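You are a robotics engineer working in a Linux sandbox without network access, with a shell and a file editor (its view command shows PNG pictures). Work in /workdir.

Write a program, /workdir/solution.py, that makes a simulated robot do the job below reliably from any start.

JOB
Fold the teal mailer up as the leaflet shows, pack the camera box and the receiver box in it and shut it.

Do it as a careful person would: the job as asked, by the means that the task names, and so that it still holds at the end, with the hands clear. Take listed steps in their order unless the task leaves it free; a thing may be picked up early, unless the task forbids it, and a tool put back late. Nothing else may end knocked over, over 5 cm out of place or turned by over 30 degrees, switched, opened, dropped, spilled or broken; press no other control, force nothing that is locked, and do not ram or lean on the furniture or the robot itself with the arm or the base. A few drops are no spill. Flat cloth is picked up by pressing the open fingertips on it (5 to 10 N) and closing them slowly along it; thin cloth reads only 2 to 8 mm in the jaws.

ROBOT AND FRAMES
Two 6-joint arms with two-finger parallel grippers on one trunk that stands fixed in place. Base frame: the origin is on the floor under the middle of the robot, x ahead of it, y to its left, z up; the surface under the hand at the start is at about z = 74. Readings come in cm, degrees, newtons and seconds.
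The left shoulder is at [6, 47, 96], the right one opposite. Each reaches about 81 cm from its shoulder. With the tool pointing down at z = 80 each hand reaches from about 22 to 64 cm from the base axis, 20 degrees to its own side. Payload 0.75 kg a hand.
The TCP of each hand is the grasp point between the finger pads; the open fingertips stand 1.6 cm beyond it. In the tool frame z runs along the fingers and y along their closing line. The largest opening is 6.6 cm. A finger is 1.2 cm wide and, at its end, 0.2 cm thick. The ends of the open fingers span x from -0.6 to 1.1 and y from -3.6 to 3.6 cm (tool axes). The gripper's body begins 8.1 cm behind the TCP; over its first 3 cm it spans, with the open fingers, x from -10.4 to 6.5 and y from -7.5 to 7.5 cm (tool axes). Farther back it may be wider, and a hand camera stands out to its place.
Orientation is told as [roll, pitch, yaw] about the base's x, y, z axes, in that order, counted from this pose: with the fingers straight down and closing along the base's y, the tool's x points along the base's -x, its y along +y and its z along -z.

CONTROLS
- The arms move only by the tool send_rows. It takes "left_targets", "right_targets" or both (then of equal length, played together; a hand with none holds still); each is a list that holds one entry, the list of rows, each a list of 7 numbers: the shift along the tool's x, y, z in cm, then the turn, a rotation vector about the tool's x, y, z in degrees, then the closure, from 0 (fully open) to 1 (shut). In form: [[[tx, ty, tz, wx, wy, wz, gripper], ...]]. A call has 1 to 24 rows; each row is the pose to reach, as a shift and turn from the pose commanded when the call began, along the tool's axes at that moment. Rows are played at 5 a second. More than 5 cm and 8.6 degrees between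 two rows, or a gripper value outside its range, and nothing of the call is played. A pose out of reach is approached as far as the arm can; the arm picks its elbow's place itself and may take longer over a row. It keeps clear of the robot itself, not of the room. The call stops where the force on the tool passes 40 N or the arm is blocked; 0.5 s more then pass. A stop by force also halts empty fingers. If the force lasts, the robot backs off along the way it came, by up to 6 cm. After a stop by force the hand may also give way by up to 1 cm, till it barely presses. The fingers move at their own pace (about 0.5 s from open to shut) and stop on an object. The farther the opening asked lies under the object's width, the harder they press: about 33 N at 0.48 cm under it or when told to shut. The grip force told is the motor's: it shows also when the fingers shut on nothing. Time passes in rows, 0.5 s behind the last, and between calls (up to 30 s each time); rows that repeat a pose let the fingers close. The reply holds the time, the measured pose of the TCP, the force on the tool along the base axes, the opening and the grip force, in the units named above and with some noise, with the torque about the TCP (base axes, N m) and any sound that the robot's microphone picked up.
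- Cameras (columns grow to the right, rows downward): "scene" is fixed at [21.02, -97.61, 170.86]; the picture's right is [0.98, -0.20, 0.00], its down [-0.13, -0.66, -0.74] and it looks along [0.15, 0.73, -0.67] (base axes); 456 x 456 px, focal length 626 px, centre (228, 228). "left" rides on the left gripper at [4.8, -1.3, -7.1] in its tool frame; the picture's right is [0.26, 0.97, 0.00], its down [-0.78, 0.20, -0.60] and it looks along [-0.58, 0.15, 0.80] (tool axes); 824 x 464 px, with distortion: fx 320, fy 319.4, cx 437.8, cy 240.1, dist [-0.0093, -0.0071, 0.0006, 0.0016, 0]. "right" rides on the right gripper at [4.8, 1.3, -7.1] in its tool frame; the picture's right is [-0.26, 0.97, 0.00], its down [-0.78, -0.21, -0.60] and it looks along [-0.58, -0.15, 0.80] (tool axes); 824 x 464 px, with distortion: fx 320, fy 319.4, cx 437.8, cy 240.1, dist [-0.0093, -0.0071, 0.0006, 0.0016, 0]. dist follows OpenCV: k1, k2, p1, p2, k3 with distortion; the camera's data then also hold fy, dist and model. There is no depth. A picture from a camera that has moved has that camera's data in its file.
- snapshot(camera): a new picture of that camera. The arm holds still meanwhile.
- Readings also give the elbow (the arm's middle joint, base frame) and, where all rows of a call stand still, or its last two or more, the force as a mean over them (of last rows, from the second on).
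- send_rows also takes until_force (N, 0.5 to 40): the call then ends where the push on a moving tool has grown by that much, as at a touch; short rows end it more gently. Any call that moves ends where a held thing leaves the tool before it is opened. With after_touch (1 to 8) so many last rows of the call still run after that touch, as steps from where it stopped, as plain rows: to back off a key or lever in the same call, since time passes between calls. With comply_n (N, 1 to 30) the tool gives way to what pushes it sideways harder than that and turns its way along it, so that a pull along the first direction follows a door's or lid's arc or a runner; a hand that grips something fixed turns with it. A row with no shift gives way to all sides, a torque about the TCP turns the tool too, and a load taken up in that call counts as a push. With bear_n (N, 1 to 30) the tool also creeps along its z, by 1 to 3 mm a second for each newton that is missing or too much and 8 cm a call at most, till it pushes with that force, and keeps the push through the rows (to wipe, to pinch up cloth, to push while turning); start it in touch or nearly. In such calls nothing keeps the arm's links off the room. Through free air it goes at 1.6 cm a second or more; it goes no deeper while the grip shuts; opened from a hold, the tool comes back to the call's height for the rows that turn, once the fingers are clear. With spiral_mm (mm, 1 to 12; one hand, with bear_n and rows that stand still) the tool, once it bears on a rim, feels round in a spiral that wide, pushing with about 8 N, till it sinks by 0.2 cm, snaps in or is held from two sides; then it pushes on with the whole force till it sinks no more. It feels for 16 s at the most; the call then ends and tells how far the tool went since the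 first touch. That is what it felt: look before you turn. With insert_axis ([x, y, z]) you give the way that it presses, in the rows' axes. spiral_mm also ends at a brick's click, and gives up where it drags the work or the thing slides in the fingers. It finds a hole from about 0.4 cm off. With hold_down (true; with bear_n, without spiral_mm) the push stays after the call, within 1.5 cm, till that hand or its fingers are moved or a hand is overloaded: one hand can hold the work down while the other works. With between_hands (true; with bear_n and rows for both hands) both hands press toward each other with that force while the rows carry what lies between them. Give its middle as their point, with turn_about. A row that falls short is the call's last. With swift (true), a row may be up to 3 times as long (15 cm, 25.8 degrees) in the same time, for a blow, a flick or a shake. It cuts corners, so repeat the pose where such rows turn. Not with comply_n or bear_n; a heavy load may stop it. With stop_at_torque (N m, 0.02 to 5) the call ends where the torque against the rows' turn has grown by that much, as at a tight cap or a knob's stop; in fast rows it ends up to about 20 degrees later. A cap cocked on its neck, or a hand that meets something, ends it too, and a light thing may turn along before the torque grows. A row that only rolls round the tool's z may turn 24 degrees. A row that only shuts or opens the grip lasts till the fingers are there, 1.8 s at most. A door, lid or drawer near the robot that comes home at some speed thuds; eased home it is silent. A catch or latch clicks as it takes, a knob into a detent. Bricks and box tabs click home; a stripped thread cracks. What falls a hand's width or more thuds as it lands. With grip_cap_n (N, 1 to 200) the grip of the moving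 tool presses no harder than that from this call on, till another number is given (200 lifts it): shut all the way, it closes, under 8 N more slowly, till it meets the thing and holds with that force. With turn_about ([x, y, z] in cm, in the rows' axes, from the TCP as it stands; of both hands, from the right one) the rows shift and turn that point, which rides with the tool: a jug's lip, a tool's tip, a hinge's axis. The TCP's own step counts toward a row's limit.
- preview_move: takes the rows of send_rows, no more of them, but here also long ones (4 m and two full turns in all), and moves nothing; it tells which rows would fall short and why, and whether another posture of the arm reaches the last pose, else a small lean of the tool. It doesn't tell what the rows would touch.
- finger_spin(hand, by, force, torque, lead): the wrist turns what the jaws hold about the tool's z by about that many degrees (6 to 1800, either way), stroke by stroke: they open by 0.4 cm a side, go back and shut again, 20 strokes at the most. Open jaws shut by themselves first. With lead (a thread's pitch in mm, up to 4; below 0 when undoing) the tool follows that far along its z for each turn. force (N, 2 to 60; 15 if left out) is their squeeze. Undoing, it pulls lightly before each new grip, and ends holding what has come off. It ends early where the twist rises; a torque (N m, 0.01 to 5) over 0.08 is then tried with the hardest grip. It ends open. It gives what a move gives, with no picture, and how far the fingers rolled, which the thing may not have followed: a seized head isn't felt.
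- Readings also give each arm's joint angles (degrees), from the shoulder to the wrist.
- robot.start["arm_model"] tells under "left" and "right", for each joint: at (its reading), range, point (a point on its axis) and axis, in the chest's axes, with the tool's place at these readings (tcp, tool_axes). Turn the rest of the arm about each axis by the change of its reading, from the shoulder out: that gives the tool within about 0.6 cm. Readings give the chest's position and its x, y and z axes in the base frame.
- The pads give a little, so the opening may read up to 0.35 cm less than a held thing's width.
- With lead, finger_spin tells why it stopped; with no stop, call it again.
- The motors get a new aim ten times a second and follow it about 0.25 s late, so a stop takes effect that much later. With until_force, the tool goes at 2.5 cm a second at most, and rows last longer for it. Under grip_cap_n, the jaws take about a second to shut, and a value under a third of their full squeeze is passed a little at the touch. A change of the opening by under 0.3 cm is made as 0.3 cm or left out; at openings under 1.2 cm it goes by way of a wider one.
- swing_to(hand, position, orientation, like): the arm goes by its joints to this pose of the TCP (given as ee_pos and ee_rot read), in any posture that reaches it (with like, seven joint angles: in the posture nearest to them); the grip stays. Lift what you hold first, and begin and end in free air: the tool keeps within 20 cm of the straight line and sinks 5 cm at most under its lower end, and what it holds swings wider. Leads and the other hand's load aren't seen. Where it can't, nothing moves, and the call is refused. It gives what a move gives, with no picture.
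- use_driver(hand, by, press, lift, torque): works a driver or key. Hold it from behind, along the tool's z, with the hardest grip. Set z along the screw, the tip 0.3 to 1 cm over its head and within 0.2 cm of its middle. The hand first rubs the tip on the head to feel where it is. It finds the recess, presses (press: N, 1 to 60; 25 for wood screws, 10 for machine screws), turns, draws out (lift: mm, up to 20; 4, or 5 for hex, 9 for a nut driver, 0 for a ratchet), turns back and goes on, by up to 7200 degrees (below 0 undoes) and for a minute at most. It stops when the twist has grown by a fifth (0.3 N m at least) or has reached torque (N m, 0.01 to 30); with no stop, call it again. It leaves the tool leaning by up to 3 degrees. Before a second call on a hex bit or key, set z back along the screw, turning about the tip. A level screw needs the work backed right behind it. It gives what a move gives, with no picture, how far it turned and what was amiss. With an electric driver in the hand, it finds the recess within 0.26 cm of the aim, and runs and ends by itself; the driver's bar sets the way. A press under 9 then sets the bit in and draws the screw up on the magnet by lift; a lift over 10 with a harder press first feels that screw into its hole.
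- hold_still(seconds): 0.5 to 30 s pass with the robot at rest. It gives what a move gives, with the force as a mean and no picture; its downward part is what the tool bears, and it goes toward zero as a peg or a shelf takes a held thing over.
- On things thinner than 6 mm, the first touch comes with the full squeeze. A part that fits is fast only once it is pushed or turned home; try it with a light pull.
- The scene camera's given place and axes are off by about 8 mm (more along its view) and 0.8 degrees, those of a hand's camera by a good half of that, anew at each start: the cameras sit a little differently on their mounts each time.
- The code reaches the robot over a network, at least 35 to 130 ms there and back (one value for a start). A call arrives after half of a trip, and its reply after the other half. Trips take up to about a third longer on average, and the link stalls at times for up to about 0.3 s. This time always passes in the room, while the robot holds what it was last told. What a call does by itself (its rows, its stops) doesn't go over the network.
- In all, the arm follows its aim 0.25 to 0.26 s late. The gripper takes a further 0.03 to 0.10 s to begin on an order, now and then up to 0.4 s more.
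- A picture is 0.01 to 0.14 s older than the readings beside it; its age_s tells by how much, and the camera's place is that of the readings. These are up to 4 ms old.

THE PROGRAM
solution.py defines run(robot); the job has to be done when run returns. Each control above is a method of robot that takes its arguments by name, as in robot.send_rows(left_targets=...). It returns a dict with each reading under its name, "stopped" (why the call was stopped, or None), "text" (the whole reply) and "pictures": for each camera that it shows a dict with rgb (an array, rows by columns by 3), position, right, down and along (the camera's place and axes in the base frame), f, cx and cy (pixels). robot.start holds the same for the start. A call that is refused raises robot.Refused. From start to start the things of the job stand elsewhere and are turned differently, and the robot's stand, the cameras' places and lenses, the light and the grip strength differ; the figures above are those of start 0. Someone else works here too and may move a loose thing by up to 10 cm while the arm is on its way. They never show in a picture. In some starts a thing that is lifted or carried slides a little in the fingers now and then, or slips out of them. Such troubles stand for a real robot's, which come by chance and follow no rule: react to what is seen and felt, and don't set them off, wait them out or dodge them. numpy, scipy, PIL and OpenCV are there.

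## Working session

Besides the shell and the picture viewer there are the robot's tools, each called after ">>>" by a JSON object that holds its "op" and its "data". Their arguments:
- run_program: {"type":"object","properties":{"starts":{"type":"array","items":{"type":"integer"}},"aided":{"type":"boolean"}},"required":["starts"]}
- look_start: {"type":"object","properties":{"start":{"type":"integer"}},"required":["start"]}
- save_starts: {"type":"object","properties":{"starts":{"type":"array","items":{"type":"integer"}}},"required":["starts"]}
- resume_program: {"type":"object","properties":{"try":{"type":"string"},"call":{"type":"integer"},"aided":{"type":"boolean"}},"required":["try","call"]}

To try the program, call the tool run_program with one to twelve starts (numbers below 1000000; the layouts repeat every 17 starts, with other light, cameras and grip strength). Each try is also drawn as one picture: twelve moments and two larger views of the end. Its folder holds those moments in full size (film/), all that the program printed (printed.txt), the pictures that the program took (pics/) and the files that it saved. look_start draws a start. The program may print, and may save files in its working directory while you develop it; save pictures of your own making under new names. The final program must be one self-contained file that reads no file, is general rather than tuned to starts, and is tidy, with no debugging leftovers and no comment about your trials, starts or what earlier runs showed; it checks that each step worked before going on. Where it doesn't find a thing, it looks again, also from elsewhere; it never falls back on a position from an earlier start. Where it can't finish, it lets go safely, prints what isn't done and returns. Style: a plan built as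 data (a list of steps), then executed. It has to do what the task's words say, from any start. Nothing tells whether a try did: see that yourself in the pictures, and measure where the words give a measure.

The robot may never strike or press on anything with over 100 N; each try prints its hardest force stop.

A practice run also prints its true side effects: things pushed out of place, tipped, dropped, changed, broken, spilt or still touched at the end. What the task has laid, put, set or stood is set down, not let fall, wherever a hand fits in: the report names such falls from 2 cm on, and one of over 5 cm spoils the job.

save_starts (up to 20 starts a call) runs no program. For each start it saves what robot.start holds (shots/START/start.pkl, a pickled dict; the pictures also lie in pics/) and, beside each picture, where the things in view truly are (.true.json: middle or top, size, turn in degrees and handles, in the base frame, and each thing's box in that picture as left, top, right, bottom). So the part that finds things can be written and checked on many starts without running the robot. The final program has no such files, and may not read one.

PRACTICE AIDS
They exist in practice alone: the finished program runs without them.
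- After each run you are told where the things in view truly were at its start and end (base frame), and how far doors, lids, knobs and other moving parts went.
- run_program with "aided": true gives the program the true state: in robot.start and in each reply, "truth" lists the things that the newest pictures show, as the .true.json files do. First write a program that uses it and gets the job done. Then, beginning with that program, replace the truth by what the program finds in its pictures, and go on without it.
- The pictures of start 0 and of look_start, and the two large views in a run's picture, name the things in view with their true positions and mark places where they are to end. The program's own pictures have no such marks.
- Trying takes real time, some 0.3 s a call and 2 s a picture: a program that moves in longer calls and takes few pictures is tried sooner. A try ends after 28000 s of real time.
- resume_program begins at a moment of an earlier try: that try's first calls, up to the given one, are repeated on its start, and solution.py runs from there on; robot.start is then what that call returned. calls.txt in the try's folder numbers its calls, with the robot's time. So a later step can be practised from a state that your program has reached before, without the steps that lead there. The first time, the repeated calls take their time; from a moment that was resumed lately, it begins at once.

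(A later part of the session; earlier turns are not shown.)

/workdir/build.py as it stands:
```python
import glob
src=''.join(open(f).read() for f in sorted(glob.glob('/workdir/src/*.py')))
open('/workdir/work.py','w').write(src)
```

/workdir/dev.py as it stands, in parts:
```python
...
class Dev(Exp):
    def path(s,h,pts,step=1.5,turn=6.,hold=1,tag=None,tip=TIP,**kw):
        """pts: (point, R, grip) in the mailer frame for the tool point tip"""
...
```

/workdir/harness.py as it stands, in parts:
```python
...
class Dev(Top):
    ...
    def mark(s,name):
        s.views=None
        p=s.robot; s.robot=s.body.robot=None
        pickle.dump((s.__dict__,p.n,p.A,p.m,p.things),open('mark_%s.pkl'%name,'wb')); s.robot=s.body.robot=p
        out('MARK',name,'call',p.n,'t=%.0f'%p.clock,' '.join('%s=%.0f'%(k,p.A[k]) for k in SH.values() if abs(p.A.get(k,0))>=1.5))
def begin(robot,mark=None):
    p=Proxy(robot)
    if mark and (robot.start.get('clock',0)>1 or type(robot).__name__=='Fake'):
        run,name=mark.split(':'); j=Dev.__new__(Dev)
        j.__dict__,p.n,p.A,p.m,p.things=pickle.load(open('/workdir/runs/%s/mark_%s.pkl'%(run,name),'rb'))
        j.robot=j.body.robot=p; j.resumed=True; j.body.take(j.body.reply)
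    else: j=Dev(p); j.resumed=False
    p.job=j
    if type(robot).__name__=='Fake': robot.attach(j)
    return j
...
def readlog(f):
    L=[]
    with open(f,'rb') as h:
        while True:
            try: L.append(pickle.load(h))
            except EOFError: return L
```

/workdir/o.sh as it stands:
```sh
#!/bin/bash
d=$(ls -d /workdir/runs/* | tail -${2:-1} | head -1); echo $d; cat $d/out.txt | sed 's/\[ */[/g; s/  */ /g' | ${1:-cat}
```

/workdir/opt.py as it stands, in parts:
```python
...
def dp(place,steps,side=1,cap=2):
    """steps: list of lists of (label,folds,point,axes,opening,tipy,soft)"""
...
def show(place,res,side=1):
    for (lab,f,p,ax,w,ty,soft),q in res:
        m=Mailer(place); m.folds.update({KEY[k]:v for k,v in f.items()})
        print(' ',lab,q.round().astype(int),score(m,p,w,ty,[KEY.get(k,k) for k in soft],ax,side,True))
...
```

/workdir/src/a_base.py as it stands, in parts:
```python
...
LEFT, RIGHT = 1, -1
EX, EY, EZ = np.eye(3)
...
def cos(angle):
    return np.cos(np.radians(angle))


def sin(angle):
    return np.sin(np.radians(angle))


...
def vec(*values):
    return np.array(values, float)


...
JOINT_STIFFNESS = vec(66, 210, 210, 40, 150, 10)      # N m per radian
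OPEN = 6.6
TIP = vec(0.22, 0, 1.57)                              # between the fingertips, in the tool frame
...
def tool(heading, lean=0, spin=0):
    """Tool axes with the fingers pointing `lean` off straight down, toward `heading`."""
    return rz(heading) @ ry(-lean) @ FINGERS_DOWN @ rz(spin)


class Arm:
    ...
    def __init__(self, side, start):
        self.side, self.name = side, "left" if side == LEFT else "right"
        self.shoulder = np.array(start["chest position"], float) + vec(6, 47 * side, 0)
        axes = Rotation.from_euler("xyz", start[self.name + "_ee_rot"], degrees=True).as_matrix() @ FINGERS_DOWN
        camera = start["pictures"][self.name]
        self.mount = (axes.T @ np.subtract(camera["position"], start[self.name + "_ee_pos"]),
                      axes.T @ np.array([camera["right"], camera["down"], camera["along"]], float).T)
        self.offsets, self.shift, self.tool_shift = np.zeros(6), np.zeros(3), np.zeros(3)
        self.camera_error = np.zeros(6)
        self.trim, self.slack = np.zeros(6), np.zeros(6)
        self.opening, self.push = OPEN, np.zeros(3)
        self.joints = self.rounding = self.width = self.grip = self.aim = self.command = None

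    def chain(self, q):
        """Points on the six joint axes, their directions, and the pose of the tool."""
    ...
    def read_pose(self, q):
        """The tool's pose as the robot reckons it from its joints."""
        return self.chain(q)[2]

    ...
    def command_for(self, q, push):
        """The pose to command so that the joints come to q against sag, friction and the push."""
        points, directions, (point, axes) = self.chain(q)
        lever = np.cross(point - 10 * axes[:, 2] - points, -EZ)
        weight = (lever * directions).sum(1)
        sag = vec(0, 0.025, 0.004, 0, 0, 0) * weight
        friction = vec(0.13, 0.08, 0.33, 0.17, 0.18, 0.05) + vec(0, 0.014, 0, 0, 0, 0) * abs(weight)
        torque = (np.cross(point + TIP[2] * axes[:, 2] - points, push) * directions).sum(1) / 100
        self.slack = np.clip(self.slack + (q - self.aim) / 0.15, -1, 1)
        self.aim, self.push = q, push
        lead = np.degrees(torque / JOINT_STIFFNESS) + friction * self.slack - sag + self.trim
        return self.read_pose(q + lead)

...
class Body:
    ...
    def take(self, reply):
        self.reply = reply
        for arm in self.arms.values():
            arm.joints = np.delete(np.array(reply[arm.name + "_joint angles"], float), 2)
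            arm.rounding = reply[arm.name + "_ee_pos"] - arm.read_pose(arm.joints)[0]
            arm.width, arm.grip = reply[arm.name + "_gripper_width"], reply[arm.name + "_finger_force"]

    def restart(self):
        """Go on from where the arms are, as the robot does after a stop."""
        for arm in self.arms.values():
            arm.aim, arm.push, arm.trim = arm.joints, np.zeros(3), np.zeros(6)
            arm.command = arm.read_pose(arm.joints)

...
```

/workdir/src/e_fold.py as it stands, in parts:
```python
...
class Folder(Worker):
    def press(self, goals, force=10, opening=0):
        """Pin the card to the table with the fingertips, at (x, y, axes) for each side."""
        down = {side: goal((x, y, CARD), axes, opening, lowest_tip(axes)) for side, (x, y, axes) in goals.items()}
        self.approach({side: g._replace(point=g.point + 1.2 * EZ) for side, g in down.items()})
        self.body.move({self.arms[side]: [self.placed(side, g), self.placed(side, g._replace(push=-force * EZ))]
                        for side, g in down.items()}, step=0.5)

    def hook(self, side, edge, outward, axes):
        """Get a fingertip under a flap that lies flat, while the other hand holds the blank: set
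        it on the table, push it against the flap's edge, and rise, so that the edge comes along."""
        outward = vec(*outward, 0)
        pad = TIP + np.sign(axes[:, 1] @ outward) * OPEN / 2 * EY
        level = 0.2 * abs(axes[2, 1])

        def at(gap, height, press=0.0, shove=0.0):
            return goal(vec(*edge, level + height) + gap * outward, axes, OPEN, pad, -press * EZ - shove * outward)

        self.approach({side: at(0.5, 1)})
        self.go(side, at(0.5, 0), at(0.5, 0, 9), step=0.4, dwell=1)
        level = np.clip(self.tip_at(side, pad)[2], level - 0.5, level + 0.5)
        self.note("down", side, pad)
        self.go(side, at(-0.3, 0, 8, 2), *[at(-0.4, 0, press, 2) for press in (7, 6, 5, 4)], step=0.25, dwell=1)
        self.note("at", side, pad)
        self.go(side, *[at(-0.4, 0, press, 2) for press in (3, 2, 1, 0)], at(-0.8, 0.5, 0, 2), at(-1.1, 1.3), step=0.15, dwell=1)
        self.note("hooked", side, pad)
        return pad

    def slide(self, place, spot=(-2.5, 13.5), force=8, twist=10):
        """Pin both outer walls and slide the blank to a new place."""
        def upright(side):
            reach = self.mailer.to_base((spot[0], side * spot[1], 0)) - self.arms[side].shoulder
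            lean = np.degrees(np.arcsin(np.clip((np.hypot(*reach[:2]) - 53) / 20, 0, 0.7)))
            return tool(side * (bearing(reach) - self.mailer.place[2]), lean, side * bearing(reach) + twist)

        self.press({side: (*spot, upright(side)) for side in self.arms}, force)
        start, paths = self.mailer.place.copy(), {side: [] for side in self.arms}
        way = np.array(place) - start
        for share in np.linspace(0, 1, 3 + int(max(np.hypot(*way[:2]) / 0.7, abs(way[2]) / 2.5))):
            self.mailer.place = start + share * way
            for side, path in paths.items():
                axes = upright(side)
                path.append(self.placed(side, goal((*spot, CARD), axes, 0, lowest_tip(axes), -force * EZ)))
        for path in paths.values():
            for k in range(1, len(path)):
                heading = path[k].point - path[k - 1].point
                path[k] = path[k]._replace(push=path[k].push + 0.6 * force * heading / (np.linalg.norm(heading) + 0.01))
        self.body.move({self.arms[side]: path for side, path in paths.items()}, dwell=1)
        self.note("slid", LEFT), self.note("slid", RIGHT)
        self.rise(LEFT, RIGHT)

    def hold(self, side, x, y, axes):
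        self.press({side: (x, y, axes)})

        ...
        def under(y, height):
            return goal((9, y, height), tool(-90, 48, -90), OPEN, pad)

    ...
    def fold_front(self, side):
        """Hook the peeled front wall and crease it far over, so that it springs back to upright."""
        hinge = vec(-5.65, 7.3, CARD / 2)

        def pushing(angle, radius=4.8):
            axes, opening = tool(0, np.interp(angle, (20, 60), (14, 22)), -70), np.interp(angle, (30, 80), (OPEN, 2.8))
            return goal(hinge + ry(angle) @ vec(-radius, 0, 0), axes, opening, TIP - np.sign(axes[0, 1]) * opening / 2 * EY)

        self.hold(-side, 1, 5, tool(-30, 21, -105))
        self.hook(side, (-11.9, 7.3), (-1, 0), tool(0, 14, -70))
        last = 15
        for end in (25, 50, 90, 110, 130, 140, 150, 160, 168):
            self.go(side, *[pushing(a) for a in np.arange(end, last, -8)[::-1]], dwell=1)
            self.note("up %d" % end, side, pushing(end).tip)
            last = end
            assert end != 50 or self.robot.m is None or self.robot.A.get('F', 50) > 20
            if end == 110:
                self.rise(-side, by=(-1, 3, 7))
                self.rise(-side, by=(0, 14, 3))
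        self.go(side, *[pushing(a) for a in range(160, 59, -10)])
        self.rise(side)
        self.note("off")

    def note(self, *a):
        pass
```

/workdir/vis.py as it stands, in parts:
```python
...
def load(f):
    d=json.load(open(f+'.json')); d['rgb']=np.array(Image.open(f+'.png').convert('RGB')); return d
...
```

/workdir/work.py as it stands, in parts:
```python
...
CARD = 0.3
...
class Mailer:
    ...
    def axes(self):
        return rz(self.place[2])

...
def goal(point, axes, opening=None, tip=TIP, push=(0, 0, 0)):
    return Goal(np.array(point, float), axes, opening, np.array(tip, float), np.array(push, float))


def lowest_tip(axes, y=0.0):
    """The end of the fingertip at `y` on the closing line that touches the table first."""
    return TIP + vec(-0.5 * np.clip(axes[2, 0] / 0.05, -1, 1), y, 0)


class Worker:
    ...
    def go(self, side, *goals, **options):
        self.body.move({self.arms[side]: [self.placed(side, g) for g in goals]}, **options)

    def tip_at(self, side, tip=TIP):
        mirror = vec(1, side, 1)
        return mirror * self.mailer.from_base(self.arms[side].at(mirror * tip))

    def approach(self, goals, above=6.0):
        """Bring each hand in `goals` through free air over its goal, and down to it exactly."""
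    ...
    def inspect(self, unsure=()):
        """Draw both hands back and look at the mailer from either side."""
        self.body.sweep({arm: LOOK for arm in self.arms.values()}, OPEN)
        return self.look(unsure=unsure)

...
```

```bash
cd /workdir; python3 - <<'E'
s=open('src/a_base.py').read()
s=s.replace("""        self.slack = np.clip(self.slack + (q - self.aim) / 0.15, -1, 1)
        self.aim, self.push = q, push
        lead = np.degrees(torque / JOINT_STIFFNESS) + friction * self.slack - sag + self.trim
        return self.read_pose(q + lead)""","""        strain = np.degrees(torque / JOINT_STIFFNESS)
        self.slack = np.clip(self.slack + (q + strain - self.aim - self.strain) / 0.15, -1, 1)
        self.aim, self.push, self.strain = q, push, strain
        return self.read_pose(q + strain + friction * self.slack - sag + self.trim)""")
s=s.replace("self.trim, self.slack = np.zeros(6), np.zeros(6)","self.trim, self.slack, self.strain = np.zeros((3, 6))")
s=s.replace("arm.aim, arm.push, arm.trim = arm.joints, np.zeros(3), np.zeros(6)","arm.aim, arm.push, arm.trim, arm.strain = arm.joints, np.zeros(3), np.zeros(6), np.zeros(6)")
open('src/a_base.py','w').write(s)
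s=open('harness.py').read()
s=s.replace("j.body.take(j.body.reply)\n","j.body.take(j.body.reply)\n        for a in j.arms.values(): a.__dict__.setdefault('strain',np.zeros(6))\n")
open('harness.py','w').write(s)
s=open('src/e_fold.py').read()
a=s.index("    def hook("); b=s.index("    def slide(")
s=s[:a]+'''    def hook(self, side, edge, outward, axes, length, angle, force=4):
        """Raise a flap that lies flat, while the other hand holds the blank: set a fingertip on
        the table, push it against the flap's edge and follow the edge's arc, until it slips under."""
        outward = vec(*outward, 0)
        pad = TIP + np.sign(axes[:, 1] @ outward) * OPEN / 2 * EY
        edge = vec(*edge, 0.2 * abs(axes[2, 1]))

        def at(point, push=(0, 0, 0)):
            return goal(point, axes, OPEN, pad, push)

        start = edge + 0.4 * outward
        self.approach({side: at(start + EZ)})
        self.go(side, at(start), at(start, -7 * EZ), step=0.4, dwell=1)
        self.note("down", side, pad)
        edge[2] = self.tip_at(side, pad)[2]
        self.go(side, *[at(edge, -press * EZ - force * outward) for press in (7, 6, 5, 4, 3, 2)], step=0.2, dwell=1)
        self.note("at", side, pad)
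        edge[:2] += np.clip(self.tip_at(side, pad) - edge, -0.6, 0.6)[:2]
        arc = []
        for a in np.r_[0, 0, 0.7:6:0.9, 7:angle:2.5]:
            radial = cos(a) * outward + sin(a) * EZ
            arc.append(at(edge + length * (radial - outward), -force * radial))
        for k in range(0, len(arc), 4):
            self.go(side, *arc[k:k + 4])
            self.note("arc", side, pad)
        return pad

'''+s[b:]
s=s.replace("def hold(self, side, x, y, axes):\n        self.press({side: (x, y, axes)})","def hold(self, side, x, y, axes, force=12):\n        self.press({side: (x, y, axes)}, force)")
s=s.replace("self.hook(side, (-11.9, 7.3), (-1, 0), tool(0, 14, -70))\n        last = 15","self.hook(side, (-11.9, 6.8), (-1, 0), tool(-10, 25, -75), 6.25, 35)\n        last = 35")
s=s.replace("vec(-5.65, 7.3, CARD / 2)","vec(-5.65, 6.8, CARD / 2)").replace("for end in (25, 50, 90,","for end in (50, 90,")
s=s.replace("tool(0, np.interp(angle, (20, 60), (14, 22)), -70), np.interp(angle, (30, 80), (OPEN, 2.8))","tool(-10, 25, -75), np.interp(angle, (40, 80), (OPEN, 2.8))")
open('src/e_fold.py','w').write(s)
E
python3 build.py; cat > solution.py <<'E'
import sys; sys.path.insert(0,'/workdir')
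from harness import *
@guarded
def run(robot):
    j=begin(robot,'049_start6:far')
    j.fold_front(LEFT)
    j.inspect({'front':range(0,110,5)}); j.mark('F')
E
python3 sim.py
```

```text
['fold_front:834', 'run:6'] {'hands': 3.2} [ 69  35 101 -40  36 162]
['fold_front:834', 'run:6'] {'hands': 2.9} [ 69  36 101 -41  35 164]
['fold_front:834', 'run:6'] {'hands': 2.8} [ 68  36 100 -41  35 163]
['fold_front:834', 'run:6'] {'hands': 2.8} [ 68  36 100 -40  35 163]
['fold_front:834', 'run:6'] {'hands': 2.9} [ 68  36 100 -40  35 162]
['fold_front:834', 'run:6'] {'hands': 2.9} [ 68  34 100 -39  36 160]
['fold_front:834', 'run:6'] {'hands': 3.0} [ 67  33  99 -38  37 158]
['fold_front:834', 'run:6'] {'hands': 3.1} [ 67  32  99 -36  38 156]
['fold_front:837', 'run:6'] {'hands': 3.4} [ 65  33  97 -36  38 154]
['fold_front:837', 'run:6'] {'hands': 3.9} [ 62  33  96 -34  38 150]
['fold_front:837', 'run:6'] {'hands': 3.0} [ 60  34  94 -34  38 147]
['fold_front:842', 'run:6'] {'hands': 2.3} [ 51  31  94 -11  34 137]
calls 25 rows 167
```

>>> {"op": "resume_program", "data": {"try": "049_start6", "call": 120, "aided": true}}

```text
start 6: the program ran to its end; ended at 229 s after 19 calls; force stops 0; side effects: parcel is still touched; picture: runs/050_start6/film.png
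truly, at the start (base frame, cm): teal mailer middle [33.6, 1.6, 74.1], turned -104.0 degrees; camera box middle [30.4, 32.8, 75.0], turned 107.0 degrees; teal mailer inside top [34.0, 1.5, 74.3], turned -104.0 degrees; receiver box middle [32.2, -37.0, 74.9], turned 0.0 degrees; teal mailer right wall top middle [29.7, -13.9, 74.1], turned to 0.0 degrees (shut 90.0, open 0.0); teal mailer right outer wall middle [30.5, -10.5, 74.1], turned to -0.0 degrees (shut 90.0, open 0.0); teal mailer right inner wall middle [28.8, -17.2, 74.1], turned to 0.0 degrees (shut 90.0, open 0.0); teal mailer right back ear middle [39.2, -11.7, 74.1], turned to 0.0 degrees (shut 90.0, open 0.0); teal mailer right front ear middle [22.4, -7.4, 74.1], turned to -0.0 degrees (shut 90.0, open 0.0); teal mailer left outer wall middle [36.7, 13.7, 74.1], turned to -0.0 degrees (shut 90.0, open 0.0); teal mailer left front ear middle [28.0, 14.9, 74.1], turned to -0.0 degrees (shut 90.0, open 0.0); teal mailer left wall top middle [37.5, 17.1, 74.1], turned to 0.0 degrees (shut 90.0, open 0.0); teal mailer right lid wing middle [48.0, -12.9, 74.1], turned to 0.0 degrees (shut 90.0, open 0.0); teal mailer back wall middle [42.1, -0.6, 74.1], turned to -0.0 degrees (shut 90.0, open 0.0); teal mailer left inner wall middle [38.4, 20.4, 74.1], turned to 0.0 degrees (shut 90.0, open 0.0); teal mailer front wall middle [25.1, 3.8, 74.1], turned to 0.0 degrees (shut 90.0, open 0.0)
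truly, at the end (base frame, cm): teal mailer middle [41.3, 0.0, 74.1], turned -90.0 degrees; camera box middle [30.4, 32.8, 75.0], turned 107.0 degrees; teal mailer inside top [41.7, 0.0, 74.3], turned -90.0 degrees; receiver box middle [32.2, -37.0, 74.9], turned 0.0 degrees; teal mailer right outer wall middle [41.4, -12.5, 74.1], turned to 0.0 degrees (shut 90.0, open 0.0); teal mailer back wall middle [47.9, 0.0, 77.2], turned to 72.0 degrees (shut 90.0, open 0.0); teal mailer left front ear middle [32.6, 11.4, 74.2], turned to 1.1 degrees (shut 90.0, open 0.0); teal mailer right back ear middle [48.1, -11.5, 77.0], turned to -3.5 degrees (shut 90.0, open 0.0); teal mailer front wall middle [32.5, -0.1, 74.2], turned to 0.0 degrees (shut 90.0, open 0.0); teal mailer right wall top middle [41.4, -16.0, 74.2], turned to 0.5 degrees (shut 90.0, open 0.0); teal mailer right front ear middle [32.7, -11.6, 74.2], turned to 0.0 degrees (shut 90.0, open 0.0); teal mailer left outer wall middle [41.3, 12.5, 74.2], turned to 0.0 degrees (shut 90.0, open 0.0); teal mailer left wall top middle [41.2, 16.0, 74.2], turned to 0.9 degrees (shut 90.0, open 0.0); teal mailer lid middle [50.6, 0.0, 85.4], turned to 0.4 degrees (shut 90.0, open 0.0); teal mailer right lid wing middle [50.6, -10.5, 85.4], turned to 0.3 degrees (shut 90.0, open 0.0); teal mailer right inner wall middle [41.4, -19.4, 74.2], turned to 0.0 degrees (shut 90.0, open 0.0)
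truly, parts that move: teal mailer right wall top turns from 90 (shut) to 0 (open) degrees: 0 at the start, 0 to 0.5 on the way, 0.5 at the end; teal mailer right outer wall turns from 90 (shut) to 0 (open) degrees: -0 at the start, -0.1 to -0 on the way, 0 at the end; teal mailer right inner wall turns from 90 (shut) to 0 (open) degrees: 0 at the start, 0 to 0 on the way, 0 at the end; teal mailer right back ear turns from 90 (shut) to 0 (open) degrees: 0 at the start, -3.5 to 0 on the way, -3.5 at the end; teal mailer right front ear turns from 90 (shut) to 0 (open) degrees: -0 at the start, -0 to -0 on the way, 0 at the end; teal mailer left outer wall turns from 90 (shut) to 0 (open) degrees: -0 at the start, -0.1 to -0 on the way, 0 at the end; teal mailer left front ear turns from 90 (shut) to 0 (open) degrees: -0 at the start, -0 to 1.1 on the way, 1.1 at the end; teal mailer left wall top turns from 90 (shut) to 0 (open) degrees: 0 at the start, 0 to 0.9 on the way, 0.9 at the end
```

```bash
cd /workdir; ./o.sh
```

```text
/workdir/runs/050_start6
132 down l tip[-12.2 6.5 0.4] e[0.1 -0.3 0.3] F[2 -3 15] w6.37/0 B=72 Lid=0
133 at l tip[-11.5 6.9 0.6] e[0.4 0.1 0.2] F[-2 -3 -1] w6.58/1 
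134 arc l tip[-10.4 7.3 0.8] e[1.2 0.5 0.2] F[1 -4 -5] w6.58/0 
135 arc l tip[-10.3 7.3 1. ] e[1.2 0.5 0.1] F[3 -4 -5] w6.58/0 
136 arc l tip[-10.2 7.4 1.9] e[1.2 0.6 -0.1] F[2 -4 -5] w6.58/0 
137 arc l tip[-10. 7.6 2.7] e[1. 0.7 -0.3] F[0 -1 -6] w6.58/0 
138 arc l tip[-9.7 7.6 3.6] e[0.7 0.8 -0.4] F[1 -1 -5] w6.58/0 
139 up 50 l tip[-9. 6.8 4.1] e[-0.2 0. 0.2] F[2 -4 -3] w5.67/0 
EXC AssertionError() [('run', 6), ('fold_front', 840)]
```

```bash
cd /workdir
python3 - <<'E'
s=open('src/e_fold.py').read()
s=s.replace("""        pad = TIP + np.sign(axes[:, 1] @ outward) * OPEN / 2 * EY
        edge = vec""","""        pad = lowest_tip(axes, np.sign(axes[:, 1] @ outward) * OPEN / 2)
        edge = vec""")
s=s.replace("""        self.go(side, *[at(edge, -press * EZ - force * outward) for press in (7, 6, 5, 4, 3, 2)], step=0.2, dwell=1)
        self.note("at", side, pad)
""","""        for press in (6, 4, 2):
            self.go(side, *[at(edge, -p * EZ - (force + 0.9 * p) * outward) for p in (press + 0.5, press)], step=0.2, dwell=1)
            self.note("at", side, pad)
""")
s=s.replace("start = edge + 0.4 * outward","start = edge + 0.5 * outward")
s=s.replace("tool(-10, 25, -75)","tool(-32, 18, -105)")
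open('src/e_fold.py','w').write(s)
E
python3 build.py; python3 sim.py | tail -8
```

```text
['fold_front:835', 'run:6'] {'hands': 3.7} [ 63  34 101 -21  29 150]
['fold_front:835', 'run:6'] {'hands': 3.7} [ 63  33 101 -20  30 149]
['fold_front:835', 'run:6'] {'hands': 3.9} [ 62  32 100 -19  32 148]
['fold_front:835', 'run:6'] {'hands': 3.9} [ 62  31  99 -18  33 146]
['fold_front:838', 'run:6'] {'hands': 3.6} [ 59  32  98 -17  33 142]
['fold_front:838', 'run:6'] {'hands': 3.6} [ 55  34  94 -14  35 136]
['fold_front:843', 'run:6'] {'hands': 3.1} [ 51  31  94 -11  34 137]
calls 27 rows 171
```

>>> {"op": "resume_program", "data": {"try": "049_start6", "call": 120, "aided": true}}

```text
start 6: the program ran to its end; ended at 230 s after 21 calls; force stops 0; side effects: parcel is still touched; picture: runs/051_start6/film.png
truly, at the start (base frame, cm): teal mailer middle [33.6, 1.6, 74.1], turned -104.0 degrees; camera box middle [30.4, 32.8, 75.0], turned 107.0 degrees; teal mailer inside top [34.0, 1.5, 74.3], turned -104.0 degrees; receiver box middle [32.2, -37.0, 74.9], turned 0.0 degrees; teal mailer right wall top middle [29.7, -13.9, 74.1], turned to 0.0 degrees (shut 90.0, open 0.0); teal mailer right outer wall middle [30.5, -10.5, 74.1], turned to -0.0 degrees (shut 90.0, open 0.0); teal mailer right inner wall middle [28.8, -17.2, 74.1], turned to 0.0 degrees (shut 90.0, open 0.0); teal mailer right back ear middle [39.2, -11.7, 74.1], turned to 0.0 degrees (shut 90.0, open 0.0); teal mailer right front ear middle [22.4, -7.4, 74.1], turned to -0.0 degrees (shut 90.0, open 0.0); teal mailer left outer wall middle [36.7, 13.7, 74.1], turned to -0.0 degrees (shut 90.0, open 0.0); teal mailer left front ear middle [28.0, 14.9, 74.1], turned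 to -0.0 degrees (shut 90.0, open 0.0); teal mailer left wall top middle [37.5, 17.1, 74.1], turned to 0.0 degrees (shut 90.0, open 0.0); teal mailer right lid wing middle [48.0, -12.9, 74.1], turned to 0.0 degrees (shut 90.0, open 0.0); teal mailer back wall middle [42.1, -0.6, 74.1], turned to -0.0 degrees (shut 90.0, open 0.0); teal mailer left inner wall middle [38.4, 20.4, 74.1], turned to 0.0 degrees (shut 90.0, open 0.0); teal mailer front wall middle [25.1, 3.8, 74.1], turned to 0.0 degrees (shut 90.0, open 0.0)
truly, at the end (base frame, cm): teal mailer middle [42.1, -0.2, 74.1], turned -95.0 degrees; camera box middle [30.4, 32.8, 75.0], turned 107.0 degrees; teal mailer inside top [42.5, -0.2, 74.3], turned -95.0 degrees; receiver box middle [32.2, -37.0, 74.9], turned 0.0 degrees; teal mailer right outer wall middle [41.1, -12.6, 74.2], turned to 0.1 degrees (shut 90.0, open 0.0); teal mailer left front ear middle [34.5, 12.0, 74.2], turned to 1.0 degrees (shut 90.0, open 0.0); teal mailer back wall middle [48.7, -0.7, 77.2], turned to 71.8 degrees (shut 90.0, open 0.0); teal mailer front wall middle [33.4, 0.6, 74.1], turned to 0.0 degrees (shut 90.0, open 0.0); teal mailer right back ear middle [47.9, -12.2, 77.0], turned to -3.5 degrees (shut 90.0, open 0.0); teal mailer right wall top middle [40.8, -16.1, 74.2], turned to 0.5 degrees (shut 90.0, open 0.0); teal mailer right front ear middle [32.5, -10.9, 74.2], turned to 0.2 degrees (shut 90.0, open 0.0); teal mailer left outer wall middle [43.2, 12.3, 74.2], turned to 0.3 degrees (shut 90.0, open 0.0); teal mailer left wall top middle [43.5, 15.8, 74.2], turned to 0.6 degrees (shut 90.0, open 0.0); teal mailer lid middle [51.4, -1.0, 85.4], turned to 0.3 degrees (shut 90.0, open 0.0); teal mailer right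 lid wing middle [50.5, -11.5, 85.4], turned to 0.3 degrees (shut 90.0, open 0.0); teal mailer right inner wall middle [40.5, -19.5, 74.2], turned to 0.0 degrees (shut 90.0, open 0.0)
truly, parts that move: teal mailer right wall top turns from 90 (shut) to 0 (open) degrees: 0 at the start, 0 to 0.5 on the way, 0.5 at the end; teal mailer right outer wall turns from 90 (shut) to 0 (open) degrees: -0 at the start, -0 to 0.1 on the way, 0.1 at the end; teal mailer right inner wall turns from 90 (shut) to 0 (open) degrees: 0 at the start, 0 to 0 on the way, 0 at the end; teal mailer right back ear turns from 90 (shut) to 0 (open) degrees: 0 at the start, -3.5 to 0 on the way, -3.5 at the end; teal mailer right front ear turns from 90 (shut) to 0 (open) degrees: -0 at the start, -0 to 0.2 on the way, 0.2 at the end; teal mailer left outer wall turns from 90 (shut) to 0 (open) degrees: -0 at the start, -0 to 0.3 on the way, 0.3 at the end; teal mailer left front ear turns from 90 (shut) to 0 (open) degrees: -0 at the start, -0 to 1.1 on the way, 1 at the end; teal mailer left wall top turns from 90 (shut) to 0 (open) degrees: 0 at the start, 0 to 0.9 on the way, 0.6 at the end
```

```bash
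cd /workdir; ./o.sh
```

```text
/workdir/runs/051_start6
132 down l tip[-12.4 6.9 0.2] e[0. 0.1 0.2] F[-1 0 20] w6.51/0 B=72 Lid=0
133 at l tip[-10.4 7.9 0.4] e[1.5 1.1 0.1] F[-5 2 -1] w6.61/0 M=(42.1,-0.2,74.1,-5.0,0)
134 at l tip[-10.4 7.7 0.5] e[1.5 1. 0.2] F[-4 3 -2] w6.61/1 
135 at l tip[-10.4 7.6 0.5] e[1.5 0.9 0.3] F[-1 1 -3] w6.58/0 
136 arc l tip[-10.4 7.8 0.5] e[0.9 0.4 0.1] F[3 -5 -4] w6.58/0 
137 arc l tip[-10.2 8. 0.8] e[1.1 0.7 -0. ] F[2 -6 -6] w6.58/0 
138 arc l tip[-10.3 8.2 1.6] e[0.8 0.9 -0.2] F[0 0 -5] w6.58/0 
139 arc l tip[-9.9 8.1 2.5] e[0.9 0.8 -0.3] F[0 -1 -5] w6.58/0 
140 arc l tip[-9.5 8.1 3.4] e[0.8 0.7 -0.4] F[0 -2 -5] w6.58/0 
141 up 50 l tip[-9. 6.9 4.2] e[-0.3 0.1 0.3] F[0 1 -3] w5.67/0 
EXC AssertionError() [('run', 6), ('fold_front', 841)]
```

```bash
cd /workdir; cat > lg.py <<'E'
from harness import *
import sys
run,mark,side,a,b=sys.argv[1:6]
d=pickle.load(open('runs/%s/mark_%s.pkl'%tuple(mark.split(':')),'rb'))[0]; arm=d['arms'][1 if side=='left' else -1]
for e in readlog('runs/%s/log.pkl'%run):
    if int(a)<=e['n']<=int(b):
        aim,slack,trim,push,q,F,_=e['arms'][side]
        P,D,(p,R)=arm.chain(aim); J=np.cross(D,p+1.57*R[:,2]-P); st=np.degrees(J@push/100/JOINT_STIFFNESS)
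        print(e['n'],'q-aim',np.round(q-aim,1),'strain',np.round(st,1),'sl',np.round(slack).astype(int),'dz/dq',np.round(np.radians(J[:5,2]),2))
E
python3 lg.py 051_start6 049_start6:far left 130 137 | sed 's/\[ */[/g; s/  */ /g'
```

```text
130 q-aim [-0.2 0.1 -0.3 0.2 0.3 -0.2] strain [0. 0. 0. 0. 0. 0.] sl [-1 -1 -1 -1 1 1] dz/dq [0. -0.86 -0.48 -0.05 -0.09]
131 q-aim [-0.2 -0. -0.3 0. 0. -0.1] strain [0. 0. 0. 0. 0. 0.] sl [1 -1 1 -1 -1 1] dz/dq [0. -0.86 -0.48 -0.05 -0.09]
132 q-aim [0. -0.2 -0. -0. 0.3 -0.3] strain [0. 0.9 0.5 0.3 0.1 -0. ] sl [1 1 1 1 0 1] dz/dq [0. -0.86 -0.47 -0.05 -0.08]
133 q-aim [-2. -0.1 0.1 -0.8 0.4 0.1] strain [-3.4 0.6 -0. -1.1 0. 0. ] sl [0 -1 -1 -1 1 -1] dz/dq [0. -0.86 -0.47 -0.04 -0.09]
134 q-aim [-2. -0.1 -0.2 -0.3 0.6 -0.1] strain [-2.8 0.3 -0.1 -0.9 -0. 0. ] sl [1 -1 -1 0 1 -1] dz/dq [0. -0.86 -0.47 -0.04 -0.09]
135 q-aim [-2. -0.1 -0.3 -0.1 0.4 -0.7] strain [-2.1 0.1 -0.2 -0.7 -0. 0. ] sl [1 -1 -1 1 1 -1] dz/dq [0. -0.86 -0.47 -0.04 -0.09]
136 q-aim [-1.1 0. -0.3 -0.5 -0. 0.5] strain [-1.4 -0.1 -0.2 -0.5 -0.1 -0. ] sl [-1 -1 1 1 0 -1] dz/dq [0. -0.86 -0.47 -0.04 -0.09]
137 q-aim [-1.4 0. -0. -0.7 -0.2 0.3] strain [-1.4 -0.1 -0.2 -0.5 -0. -0. ] sl [-1 -1 1 1 1 -1] dz/dq [0. -0.86 -0.48 -0.04 -0.09]
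```

```bash
cd /workdir
python3 - <<'E'
s=open('src/a_base.py').read()
s=s.replace("""        strain = np.degrees(torque / JOINT_STIFFNESS)
        self.slack = np.clip(self.slack + (q + strain - self.aim - self.strain) / 0.15, -1, 1)
        self.aim, self.push, self.strain = q, push, strain
        return self.read_pose(q + strain + friction * self.slack - sag + self.trim)""","""        self.slack = np.clip(self.slack + (q - self.aim) / 0.15, -1, 1)
        self.aim, self.push = q, push
        lead = np.degrees(torque / JOINT_STIFFNESS) + friction * self.slack - sag + self.trim
        return self.read_pose(q + lead)""")
s=s.replace("self.trim, self.slack, self.strain = np.zeros((3, 6))","self.trim, self.slack = np.zeros(6), np.zeros(6)")
s=s.replace("arm.aim, arm.push, arm.trim, arm.strain = arm.joints, np.zeros(3), np.zeros(6), np.zeros(6)","arm.aim, arm.push, arm.trim = arm.joints, np.zeros(3), np.zeros(6)")
open('src/a_base.py','w').write(s)
s=open('harness.py').read()
s=s.replace("        for a in j.arms.values(): a.__dict__.setdefault('strain',np.zeros(6))\n","")
open('harness.py','w').write(s)
s=open('src/e_fold.py').read()
a=s.index("        start = edge + 0.5"); b=s.index("        for k in range(0, len(arc), 4)")
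s=s[:a]+'''        start = edge + 0.5 * outward
        self.approach({side: at(start + EZ)})
        self.go(side, at(start), at(start, -3 * EZ), step=0.4, dwell=1)
        self.note("down", side, pad)
        edge[2] = self.tip_at(side, pad)[2]
        self.go(side, at(edge, -2 * EZ - force * outward), at(edge, -force * outward), step=0.15, dwell=2)
        self.note("at", side, pad)
        arc = []
        for a in np.r_[0.3:3:0.3, 3:7:1, 7:angle:2.5]:
            radial = cos(a) * outward + sin(a) * EZ
            arc.append(at(edge + length * (radial - outward), -force * radial))
'''+s[b:]
s=s.replace("length, angle, force=4)","length, angle, force=3.5)")
open('src/e_fold.py','w').write(s)
E
python3 build.py; python3 sim.py | tail -1
```

```text
calls 27 rows 172
```

>>> {"op": "resume_program", "data": {"try": "049_start6", "call": 120, "aided": true}}

```text
start 6: the program ran to its end; ended at 230 s after 20 calls; force stops 0; side effects: parcel is still touched; picture: runs/052_start6/film.png
truly, at the start (base frame, cm): teal mailer middle [33.6, 1.6, 74.1], turned -104.0 degrees; camera box middle [30.4, 32.8, 75.0], turned 107.0 degrees; teal mailer inside top [34.0, 1.5, 74.3], turned -104.0 degrees; receiver box middle [32.2, -37.0, 74.9], turned 0.0 degrees; teal mailer right wall top middle [29.7, -13.9, 74.1], turned to 0.0 degrees (shut 90.0, open 0.0); teal mailer right outer wall middle [30.5, -10.5, 74.1], turned to -0.0 degrees (shut 90.0, open 0.0); teal mailer right inner wall middle [28.8, -17.2, 74.1], turned to 0.0 degrees (shut 90.0, open 0.0); teal mailer right back ear middle [39.2, -11.7, 74.1], turned to 0.0 degrees (shut 90.0, open 0.0); teal mailer right front ear middle [22.4, -7.4, 74.1], turned to -0.0 degrees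 (shut 90.0, open 0.0); teal mailer left outer wall middle [36.7, 13.7, 74.1], turned to -0.0 degrees (shut 90.0, open 0.0); teal mailer left front ear middle [28.0, 14.9, 74.1], turned to -0.0 degrees (shut 90.0, open 0.0); teal mailer left wall top middle [37.5, 17.1, 74.1], turned to 0.0 degrees (shut 90.0, open 0.0); teal mailer right lid wing middle [48.0, -12.9, 74.1], turned to 0.0 degrees (shut 90.0, open 0.0); teal mailer back wall middle [42.1, -0.6, 74.1], turned to -0.0 degrees (shut 90.0, open 0.0); teal mailer left inner wall middle [38.4, 20.4, 74.1], turned to 0.0 degrees (shut 90.0, open 0.0); teal mailer front wall middle [25.1, 3.8, 74.1], turned to 0.0 degrees (shut 90.0, open 0.0)
truly, at the end (base frame, cm): teal mailer middle [41.5, 0.0, 74.1], turned -90.0 degrees; camera box middle [30.4, 32.8, 75.0], turned 107.0 degrees; teal mailer inside top [41.9, 0.0, 74.3], turned -90.0 degrees; receiver box middle [32.2, -37.0, 74.9], turned 0.0 degrees; teal mailer right outer wall middle [41.4, -12.5, 74.2], turned to 0.0 degrees (shut 90.0, open 0.0); teal mailer left front ear middle [32.9, 11.6, 74.2], turned to 1.1 degrees (shut 90.0, open 0.0); teal mailer back wall middle [48.1, 0.0, 77.2], turned to 72.0 degrees (shut 90.0, open 0.0); teal mailer right back ear middle [48.1, -11.5, 77.0], turned to -3.5 degrees (shut 90.0, open 0.0); teal mailer front wall middle [32.7, 0.1, 74.2], turned to 0.7 degrees (shut 90.0, open 0.0); teal mailer left outer wall middle [41.6, 12.5, 74.2], turned to 0.0 degrees (shut 90.0, open 0.0); teal mailer right wall top middle [41.4, -16.0, 74.2], turned to 0.5 degrees (shut 90.0, open 0.0); teal mailer right front ear middle [32.7, -11.4, 74.2], turned to 0.0 degrees (shut 90.0, open 0.0); teal mailer left wall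 top middle [41.6, 16.0, 74.2], turned to 0.8 degrees (shut 90.0, open 0.0); teal mailer lid middle [50.7, 0.0, 85.4], turned to 0.4 degrees (shut 90.0, open 0.0); teal mailer right lid wing middle [50.7, -10.6, 85.4], turned to 0.3 degrees (shut 90.0, open 0.0); teal mailer right inner wall middle [41.3, -19.4, 74.2], turned to 0.0 degrees (shut 90.0, open 0.0)
truly, parts that move: teal mailer right wall top turns from 90 (shut) to 0 (open) degrees: 0 at the start, 0 to 0.5 on the way, 0.5 at the end; teal mailer right outer wall turns from 90 (shut) to 0 (open) degrees: -0 at the start, -0 to -0 on the way, 0 at the end; teal mailer right inner wall turns from 90 (shut) to 0 (open) degrees: 0 at the start, 0 to 0 on the way, 0 at the end; teal mailer right back ear turns from 90 (shut) to 0 (open) degrees: 0 at the start, -3.5 to 0 on the way, -3.5 at the end; teal mailer right front ear turns from 90 (shut) to 0 (open) degrees: -0 at the start, -0 to -0 on the way, 0 at the end; teal mailer left outer wall turns from 90 (shut) to 0 (open) degrees: -0 at the start, -0 to -0 on the way, 0 at the end; teal mailer left front ear turns from 90 (shut) to 0 (open) degrees: -0 at the start, -0 to 1.1 on the way, 1.1 at the end; teal mailer left wall top turns from 90 (shut) to 0 (open) degrees: 0 at the start, 0 to 0.9 on the way, 0.8 at the end
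```

```bash
cd /workdir; ./o.sh
```

```text
/workdir/runs/052_start6
131 down l tip[-12.3 6.5 0.3] e[0.1 -0.3 0.2] F[1 1 7] w6.54/0 B=72 Lid=0 M=(41.4,0.0,74.1,0.0,0)
132 at l tip[-11.8 6.9 0.3] e[0.1 0.1 0. ] F[-5 4 1] w6.61/0 
133 arc l tip[-11.8 6.9 0.3] e[0.1 0.1 -0.1] F[-2 -1 -4] w6.61/0 
134 arc l tip[-11.7 6.9 0.4] e[0.2 0.1 -0.1] F[-1 -5 -7] w6.61/1 F=2 M=(41.5,0.0,74.1,0.0,0)
135 arc l tip[-11.7 6.9 0.5] e[0.2 0.2 -0.2] F[-2 -3 -7] w6.61/0 
136 arc l tip[-10.8 7.3 1.2] e[1. 0.5 -0. ] F[1 -1 -5] w6.58/0 F=1
137 arc l tip[-10.7 7.3 2.2] e[0.9 0.5 -0.1] F[2 -3 -6] w6.58/0 
138 arc l tip[-10.4 7.4 3.1] e[0.7 0.7 -0.3] F[0 -1 -5] w6.58/0 
139 arc l tip[-10.1 7.5 3.5] e[0.7 0.7 -0.3] F[-1 -1 -6] w6.58/0 
140 up 50 l tip[-8.8 6.7 4.2] e[-0.1 -0. 0.3] F[-1 0 -3] w5.67/0 
EXC AssertionError() [('run', 6), ('fold_front', 839)]
```

```bash
cd /workdir
cat > t8.py <<'E'
from opt import *
import io,contextlib
hinge=vec(-5.65,0,.15)
for x0 in (34,38):
  place=(x0,0,0); R=[]
  for psi in (-45,-30,-15,0,15,30,45):
    for flip in (-90,90):
        steps=[]
        for a in (0,25,50,75,100,125,145,165):
            c=[]
            for e in (range(40,81,10) if a==0 else range(-80,81,10)):
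                ear=rx(e); ax=ry(a)@ear@rz(psi)@tool(-90,90,flip); p=hinge+ry(a)@(vec(-3,9,0)+ear@vec(0,2.2,0))
                if a>95 and e>(175-a)*.3: continue
                c.append(((a,e),dict(F=a,LFe=e,B=72),p,ax,0,0,['LFe']))
            steps.append(c)
        f=io.StringIO()
        with contextlib.redirect_stdout(f): res=dp(place,steps)
        R.append((float(f.getvalue().split()[1]),psi,flip,res))
  R.sort(key=lambda r:r[0]); print(x0,[r[:3] for r in R[:5]]); show(place,R[0][3])
E
python3 t8.py
```

```text
34 [(39.0, 15, 90), (56.9, 30, 90), (59.3, 30, -90), (81.5, 45, -90), (98.0, 0, 90)]
  (0, 80) [ 68  25 117 -25  25 -89] -1.0593624606545973
  (25, 80) [  55   29  104   19   45 -135] {}
  (50, 70) [  42   39   96   42   65 -151] {}
  (75, 50) [  32   48   96   63   77 -155] {'table': 0.4, 'B': 1.6, 'LBe': 1.1, 'Lw': 0.5, 'Lo': 1.6, 'Lt': 1.7, 'Li': 0.8}
  (100, -20) [  45   42  141  153   75 -172] -2.279073397969057
  (125, -30) [  45   34  139  149   54 -141] {'table': 0.9, 'Li': 1.7}
  (145, -40) [  44   28  133  130   35 -104] {}
  (165, -40) [ 37  33 122  95  40 -63] {'table': 1.1, 'Li': 1.5}
38 [(31.3, 45, -90), (31.9, 30, -90), (36.0, 15, 90), (52.8, 30, 90), (77.4, 45, 90)]
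  (0, 80) [ 77  33 118 -82  42 152] -2.6254094347731467
  (25, 80) [ 64  27 111 -31  30  95] {}
  (50, 70) [ 49  30 103  18  40  51] {}
  (75, 40) [ 37  34 107  55  46  41] {}
  (100, 10) [ 32  36 112  73  49  57] {'table': 1.5}
  (125, -10) [ 31  39 108  70  53  91] {'table': 1.8}
  (145, -30) [ 32  40 101  59  57 129] {'table': 1.9}
  (165, -40) [ 31  49  86  52  73 154] {'table': 0.4, 'LBe': -0.2, 'Lw': 0.1, 'Li': 0.8}
```

```bash
cd /workdir; python3 - <<'E'
s=open('src/e_fold.py').read()
s=s.replace("self.hold(-side, 1, 5, tool(-30, 21, -105))","self.hold(-side, 1, 4, tool(-35, 20, -105), 18)")
s=s.replace("tool(-32, 18, -105), 6.25, 35)","tool(-32, 18, -105), 6.25, 35, 7)")
s=s.replace("self.go(side, at(edge, -2 * EZ - force * outward), at(edge, -force * outward), step=0.15, dwell=2)",
"self.go(side, at(edge, -3 * EZ - 3.5 * outward), step=0.15, dwell=2)\n        self.note('met', side, pad)\n        self.go(side, at(edge, -2 * EZ - force * outward), dwell=2)")
s=s.replace("np.r_[0.3:3:0.3, 3:7:1, 7:angle:2.5]","np.r_[0.5:3:0.6, 3:7:1, 7:angle:2.5]")
open('src/e_fold.py','w').write(s)
E
python3 build.py; python3 sim.py | grep -o "'hands': [0-9.]*" | sort | head -1
```

```text
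'hands': 2.4
```

>>> {"op": "resume_program", "data": {"try": "049_start6", "call": 120, "aided": true}}

```text
start 6: the program ran to its end; ended at 220 s after 13 calls; force stops 1, the hardest at 40 N; side effects: none; picture: runs/053_start6/film.png
truly, at the start (base frame, cm): teal mailer middle [33.6, 1.6, 74.1], turned -104.0 degrees; camera box middle [30.4, 32.8, 75.0], turned 107.0 degrees; teal mailer inside top [34.0, 1.5, 74.3], turned -104.0 degrees; receiver box middle [32.2, -37.0, 74.9], turned 0.0 degrees; teal mailer right wall top middle [29.7, -13.9, 74.1], turned to 0.0 degrees (shut 90.0, open 0.0); teal mailer right outer wall middle [30.5, -10.5, 74.1], turned to -0.0 degrees (shut 90.0, open 0.0); teal mailer right inner wall middle [28.8, -17.2, 74.1], turned to 0.0 degrees (shut 90.0, open 0.0); teal mailer right back ear middle [39.2, -11.7, 74.1], turned to 0.0 degrees (shut 90.0, open 0.0); teal mailer right front ear middle [22.4, -7.4, 74.1], turned to -0.0 degrees (shut 90.0, open 0.0); teal mailer left outer wall middle [36.7, 13.7, 74.1], turned to -0.0 degrees (shut 90.0, open 0.0); teal mailer left front ear middle [28.0, 14.9, 74.1], turned to -0.0 degrees (shut 90.0, open 0.0); teal mailer left wall top middle [37.5, 17.1, 74.1], turned to 0.0 degrees (shut 90.0, open 0.0); teal mailer right lid wing middle [48.0, -12.9, 74.1], turned to 0.0 degrees (shut 90.0, open 0.0); teal mailer back wall middle [42.1, -0.6, 74.1], turned to -0.0 degrees (shut 90.0, open 0.0); teal mailer left inner wall middle [38.4, 20.4, 74.1], turned to 0.0 degrees (shut 90.0, open 0.0); teal mailer front wall middle [25.1, 3.8, 74.1], turned to 0.0 degrees (shut 90.0, open 0.0)
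truly, at the end (base frame, cm): teal mailer middle [41.6, 0.0, 74.2], turned -91.0 degrees; camera box middle [30.4, 32.8, 75.0], turned 107.0 degrees; teal mailer inside top [42.0, 0.0, 74.3], turned -91.0 degrees; receiver box middle [32.2, -37.0, 74.9], turned 0.0 degrees; teal mailer left front ear middle [33.2, 11.6, 74.2], turned to 1.1 degrees (shut 90.0, open 0.0); teal mailer front wall middle [32.8, 0.1, 74.2], turned to 0.1 degrees (shut 90.0, open 0.0); teal mailer back wall middle [48.3, -0.2, 77.2], turned to 71.8 degrees (shut 90.0, open 0.0); teal mailer right outer wall middle [41.4, -12.5, 74.2], turned to 0.2 degrees (shut 90.0, open 0.0); teal mailer right back ear middle [48.1, -11.7, 77.0], turned to -3.5 degrees (shut 90.0, open 0.0); teal mailer left outer wall middle [41.8, 12.5, 74.2], turned to 0.1 degrees (shut 90.0, open 0.0); teal mailer right front ear middle [32.7, -11.4, 74.2], turned to 0.4 degrees (shut 90.0, open 0.0); teal mailer right wall top middle [41.3, -16.0, 74.2], turned to 0.5 degrees (shut 90.0, open 0.0); teal mailer lid middle [50.9, -0.2, 85.4], turned to 0.4 degrees (shut 90.0, open 0.0); teal mailer left wall top middle [41.9, 15.9, 74.2], turned to 0.7 degrees (shut 90.0, open 0.0); teal mailer right lid wing middle [50.7, -10.7, 85.4], turned to 0.3 degrees (shut 90.0, open 0.0); teal mailer right inner wall middle [41.2, -19.5, 74.2], turned to 0.0 degrees (shut 90.0, open 0.0)
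truly, parts that move: teal mailer right wall top turns from 90 (shut) to 0 (open) degrees: 0 at the start, 0 to 0.5 on the way, 0.5 at the end; teal mailer right outer wall turns from 90 (shut) to 0 (open) degrees: -0 at the start, -0 to 0.2 on the way, 0.2 at the end; teal mailer right inner wall turns from 90 (shut) to 0 (open) degrees: 0 at the start, 0 to 0 on the way, 0 at the end; teal mailer right back ear turns from 90 (shut) to 0 (open) degrees: 0 at the start, -3.5 to 0 on the way, -3.5 at the end; teal mailer right front ear turns from 90 (shut) to 0 (open) degrees: -0 at the start, -0 to 0.4 on the way, 0.4 at the end; teal mailer left outer wall turns from 90 (shut) to 0 (open) degrees: -0 at the start, -0 to 0.1 on the way, 0.1 at the end; teal mailer left front ear turns from 90 (shut) to 0 (open) degrees: -0 at the start, -0 to 1.1 on the way, 1.1 at the end; teal mailer left wall top turns from 90 (shut) to 0 (open) degrees: 0 at the start, 0 to 0.9 on the way, 0.7 at the end
```

```bash
cd /workdir; ./o.sh
```

```text
/workdir/runs/053_start6
131 down l tip[-12.3 6.8 0.2] e[0.1 -0.1 0.2] F[-1 2 14] w6.58/0 B=72 Lid=0
132 met l tip[-12.3 6.8 0.2] e[-0.3 -0. 0. ] F[-7 5 9] w6.61/0 
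 NOTE 133 stopped in row 3 (right hand) : the force on the tool passed its limit at 40 N (the readings are from after the stop); the commanded
 STOP 133 stopped in row 3 (right hand): the force on the tool passed its limit at 40 N (the readings are from after the stop); the commanded pose is now the measured one
EXC Trouble('a move was cut short: stopped in row 3 (right hand): the force on the tool passed its limit at 40 N (the readings are from after the stop); the commanded pose is now the measured one') [('run', 6), ('fold_front', 835), ('hook', 752), ('go', 657), ('move', 260), ('play', 236)]
```

```bash
cd /workdir
sed -i 's/for x0 in (34,38)/for x0 in (39,41)/; s/for psi in .*/for psi in (22,30,38):/; s/for flip in (-90,90)/for flip in (-90,)/; s/range(40,81,10) if a==0/range(55,76,5) if a==0/; s/B=72)/B=72,LBe=-18)/; s/(0,25,50,75,100,125,145,165)/(0,15,30,50,75,100,125,145,162)/' t8.py; python3 t8.py
```

```text
39 [(16.6, 38, -90), (22.8, 30, -90), (47.1, 22, -90)]
  (0, 75) [ 71  30 121 -87  31 155] -1.0297415398309084
  (15, 80) [ 64  28 112 -40  28 102] {}
  (30, 80) [ 57  29 105  -5  35  66] {}
  (50, 60) [ 44  30 106  37  39  37] {}
  (75, 30) [ 33  35 111  71  47  29] {}
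  (100, -20) [ 40  30 129 125  34  36] {'table': 1.2}
  (125, -20) [ 32  35 115  84  44  87] {}
  (145, -40) [ 35  35 107  61  45 136] {}
  (162, -50) [ 34  42  93  48  60 164] {}
41 [(7.3, 38, -90), (21.4, 30, -90), (44.7, 22, -90)]
  (0, 75) [ 68  31 119 -88  30 153] {'plate': 2.0}
  (15, 80) [ 62  29 110 -38  27  98] {}
  (30, 80) [ 54  31 102  -4  37  63] {}
  (50, 60) [ 42  32 102  35  41  37] {}
  (75, 30) [ 32  37 107  68  49  32] {}
  (100, -20) [ 38  31 126 119  34  40] {'table': 1.2}
  (125, -20) [ 31  37 111  80  46  90] {}
  (145, -40) [ 33  37 102  58  47 138] {}
  (162, -50) [ 33  44  88  46  62 165] {'lim': 1.7}
```

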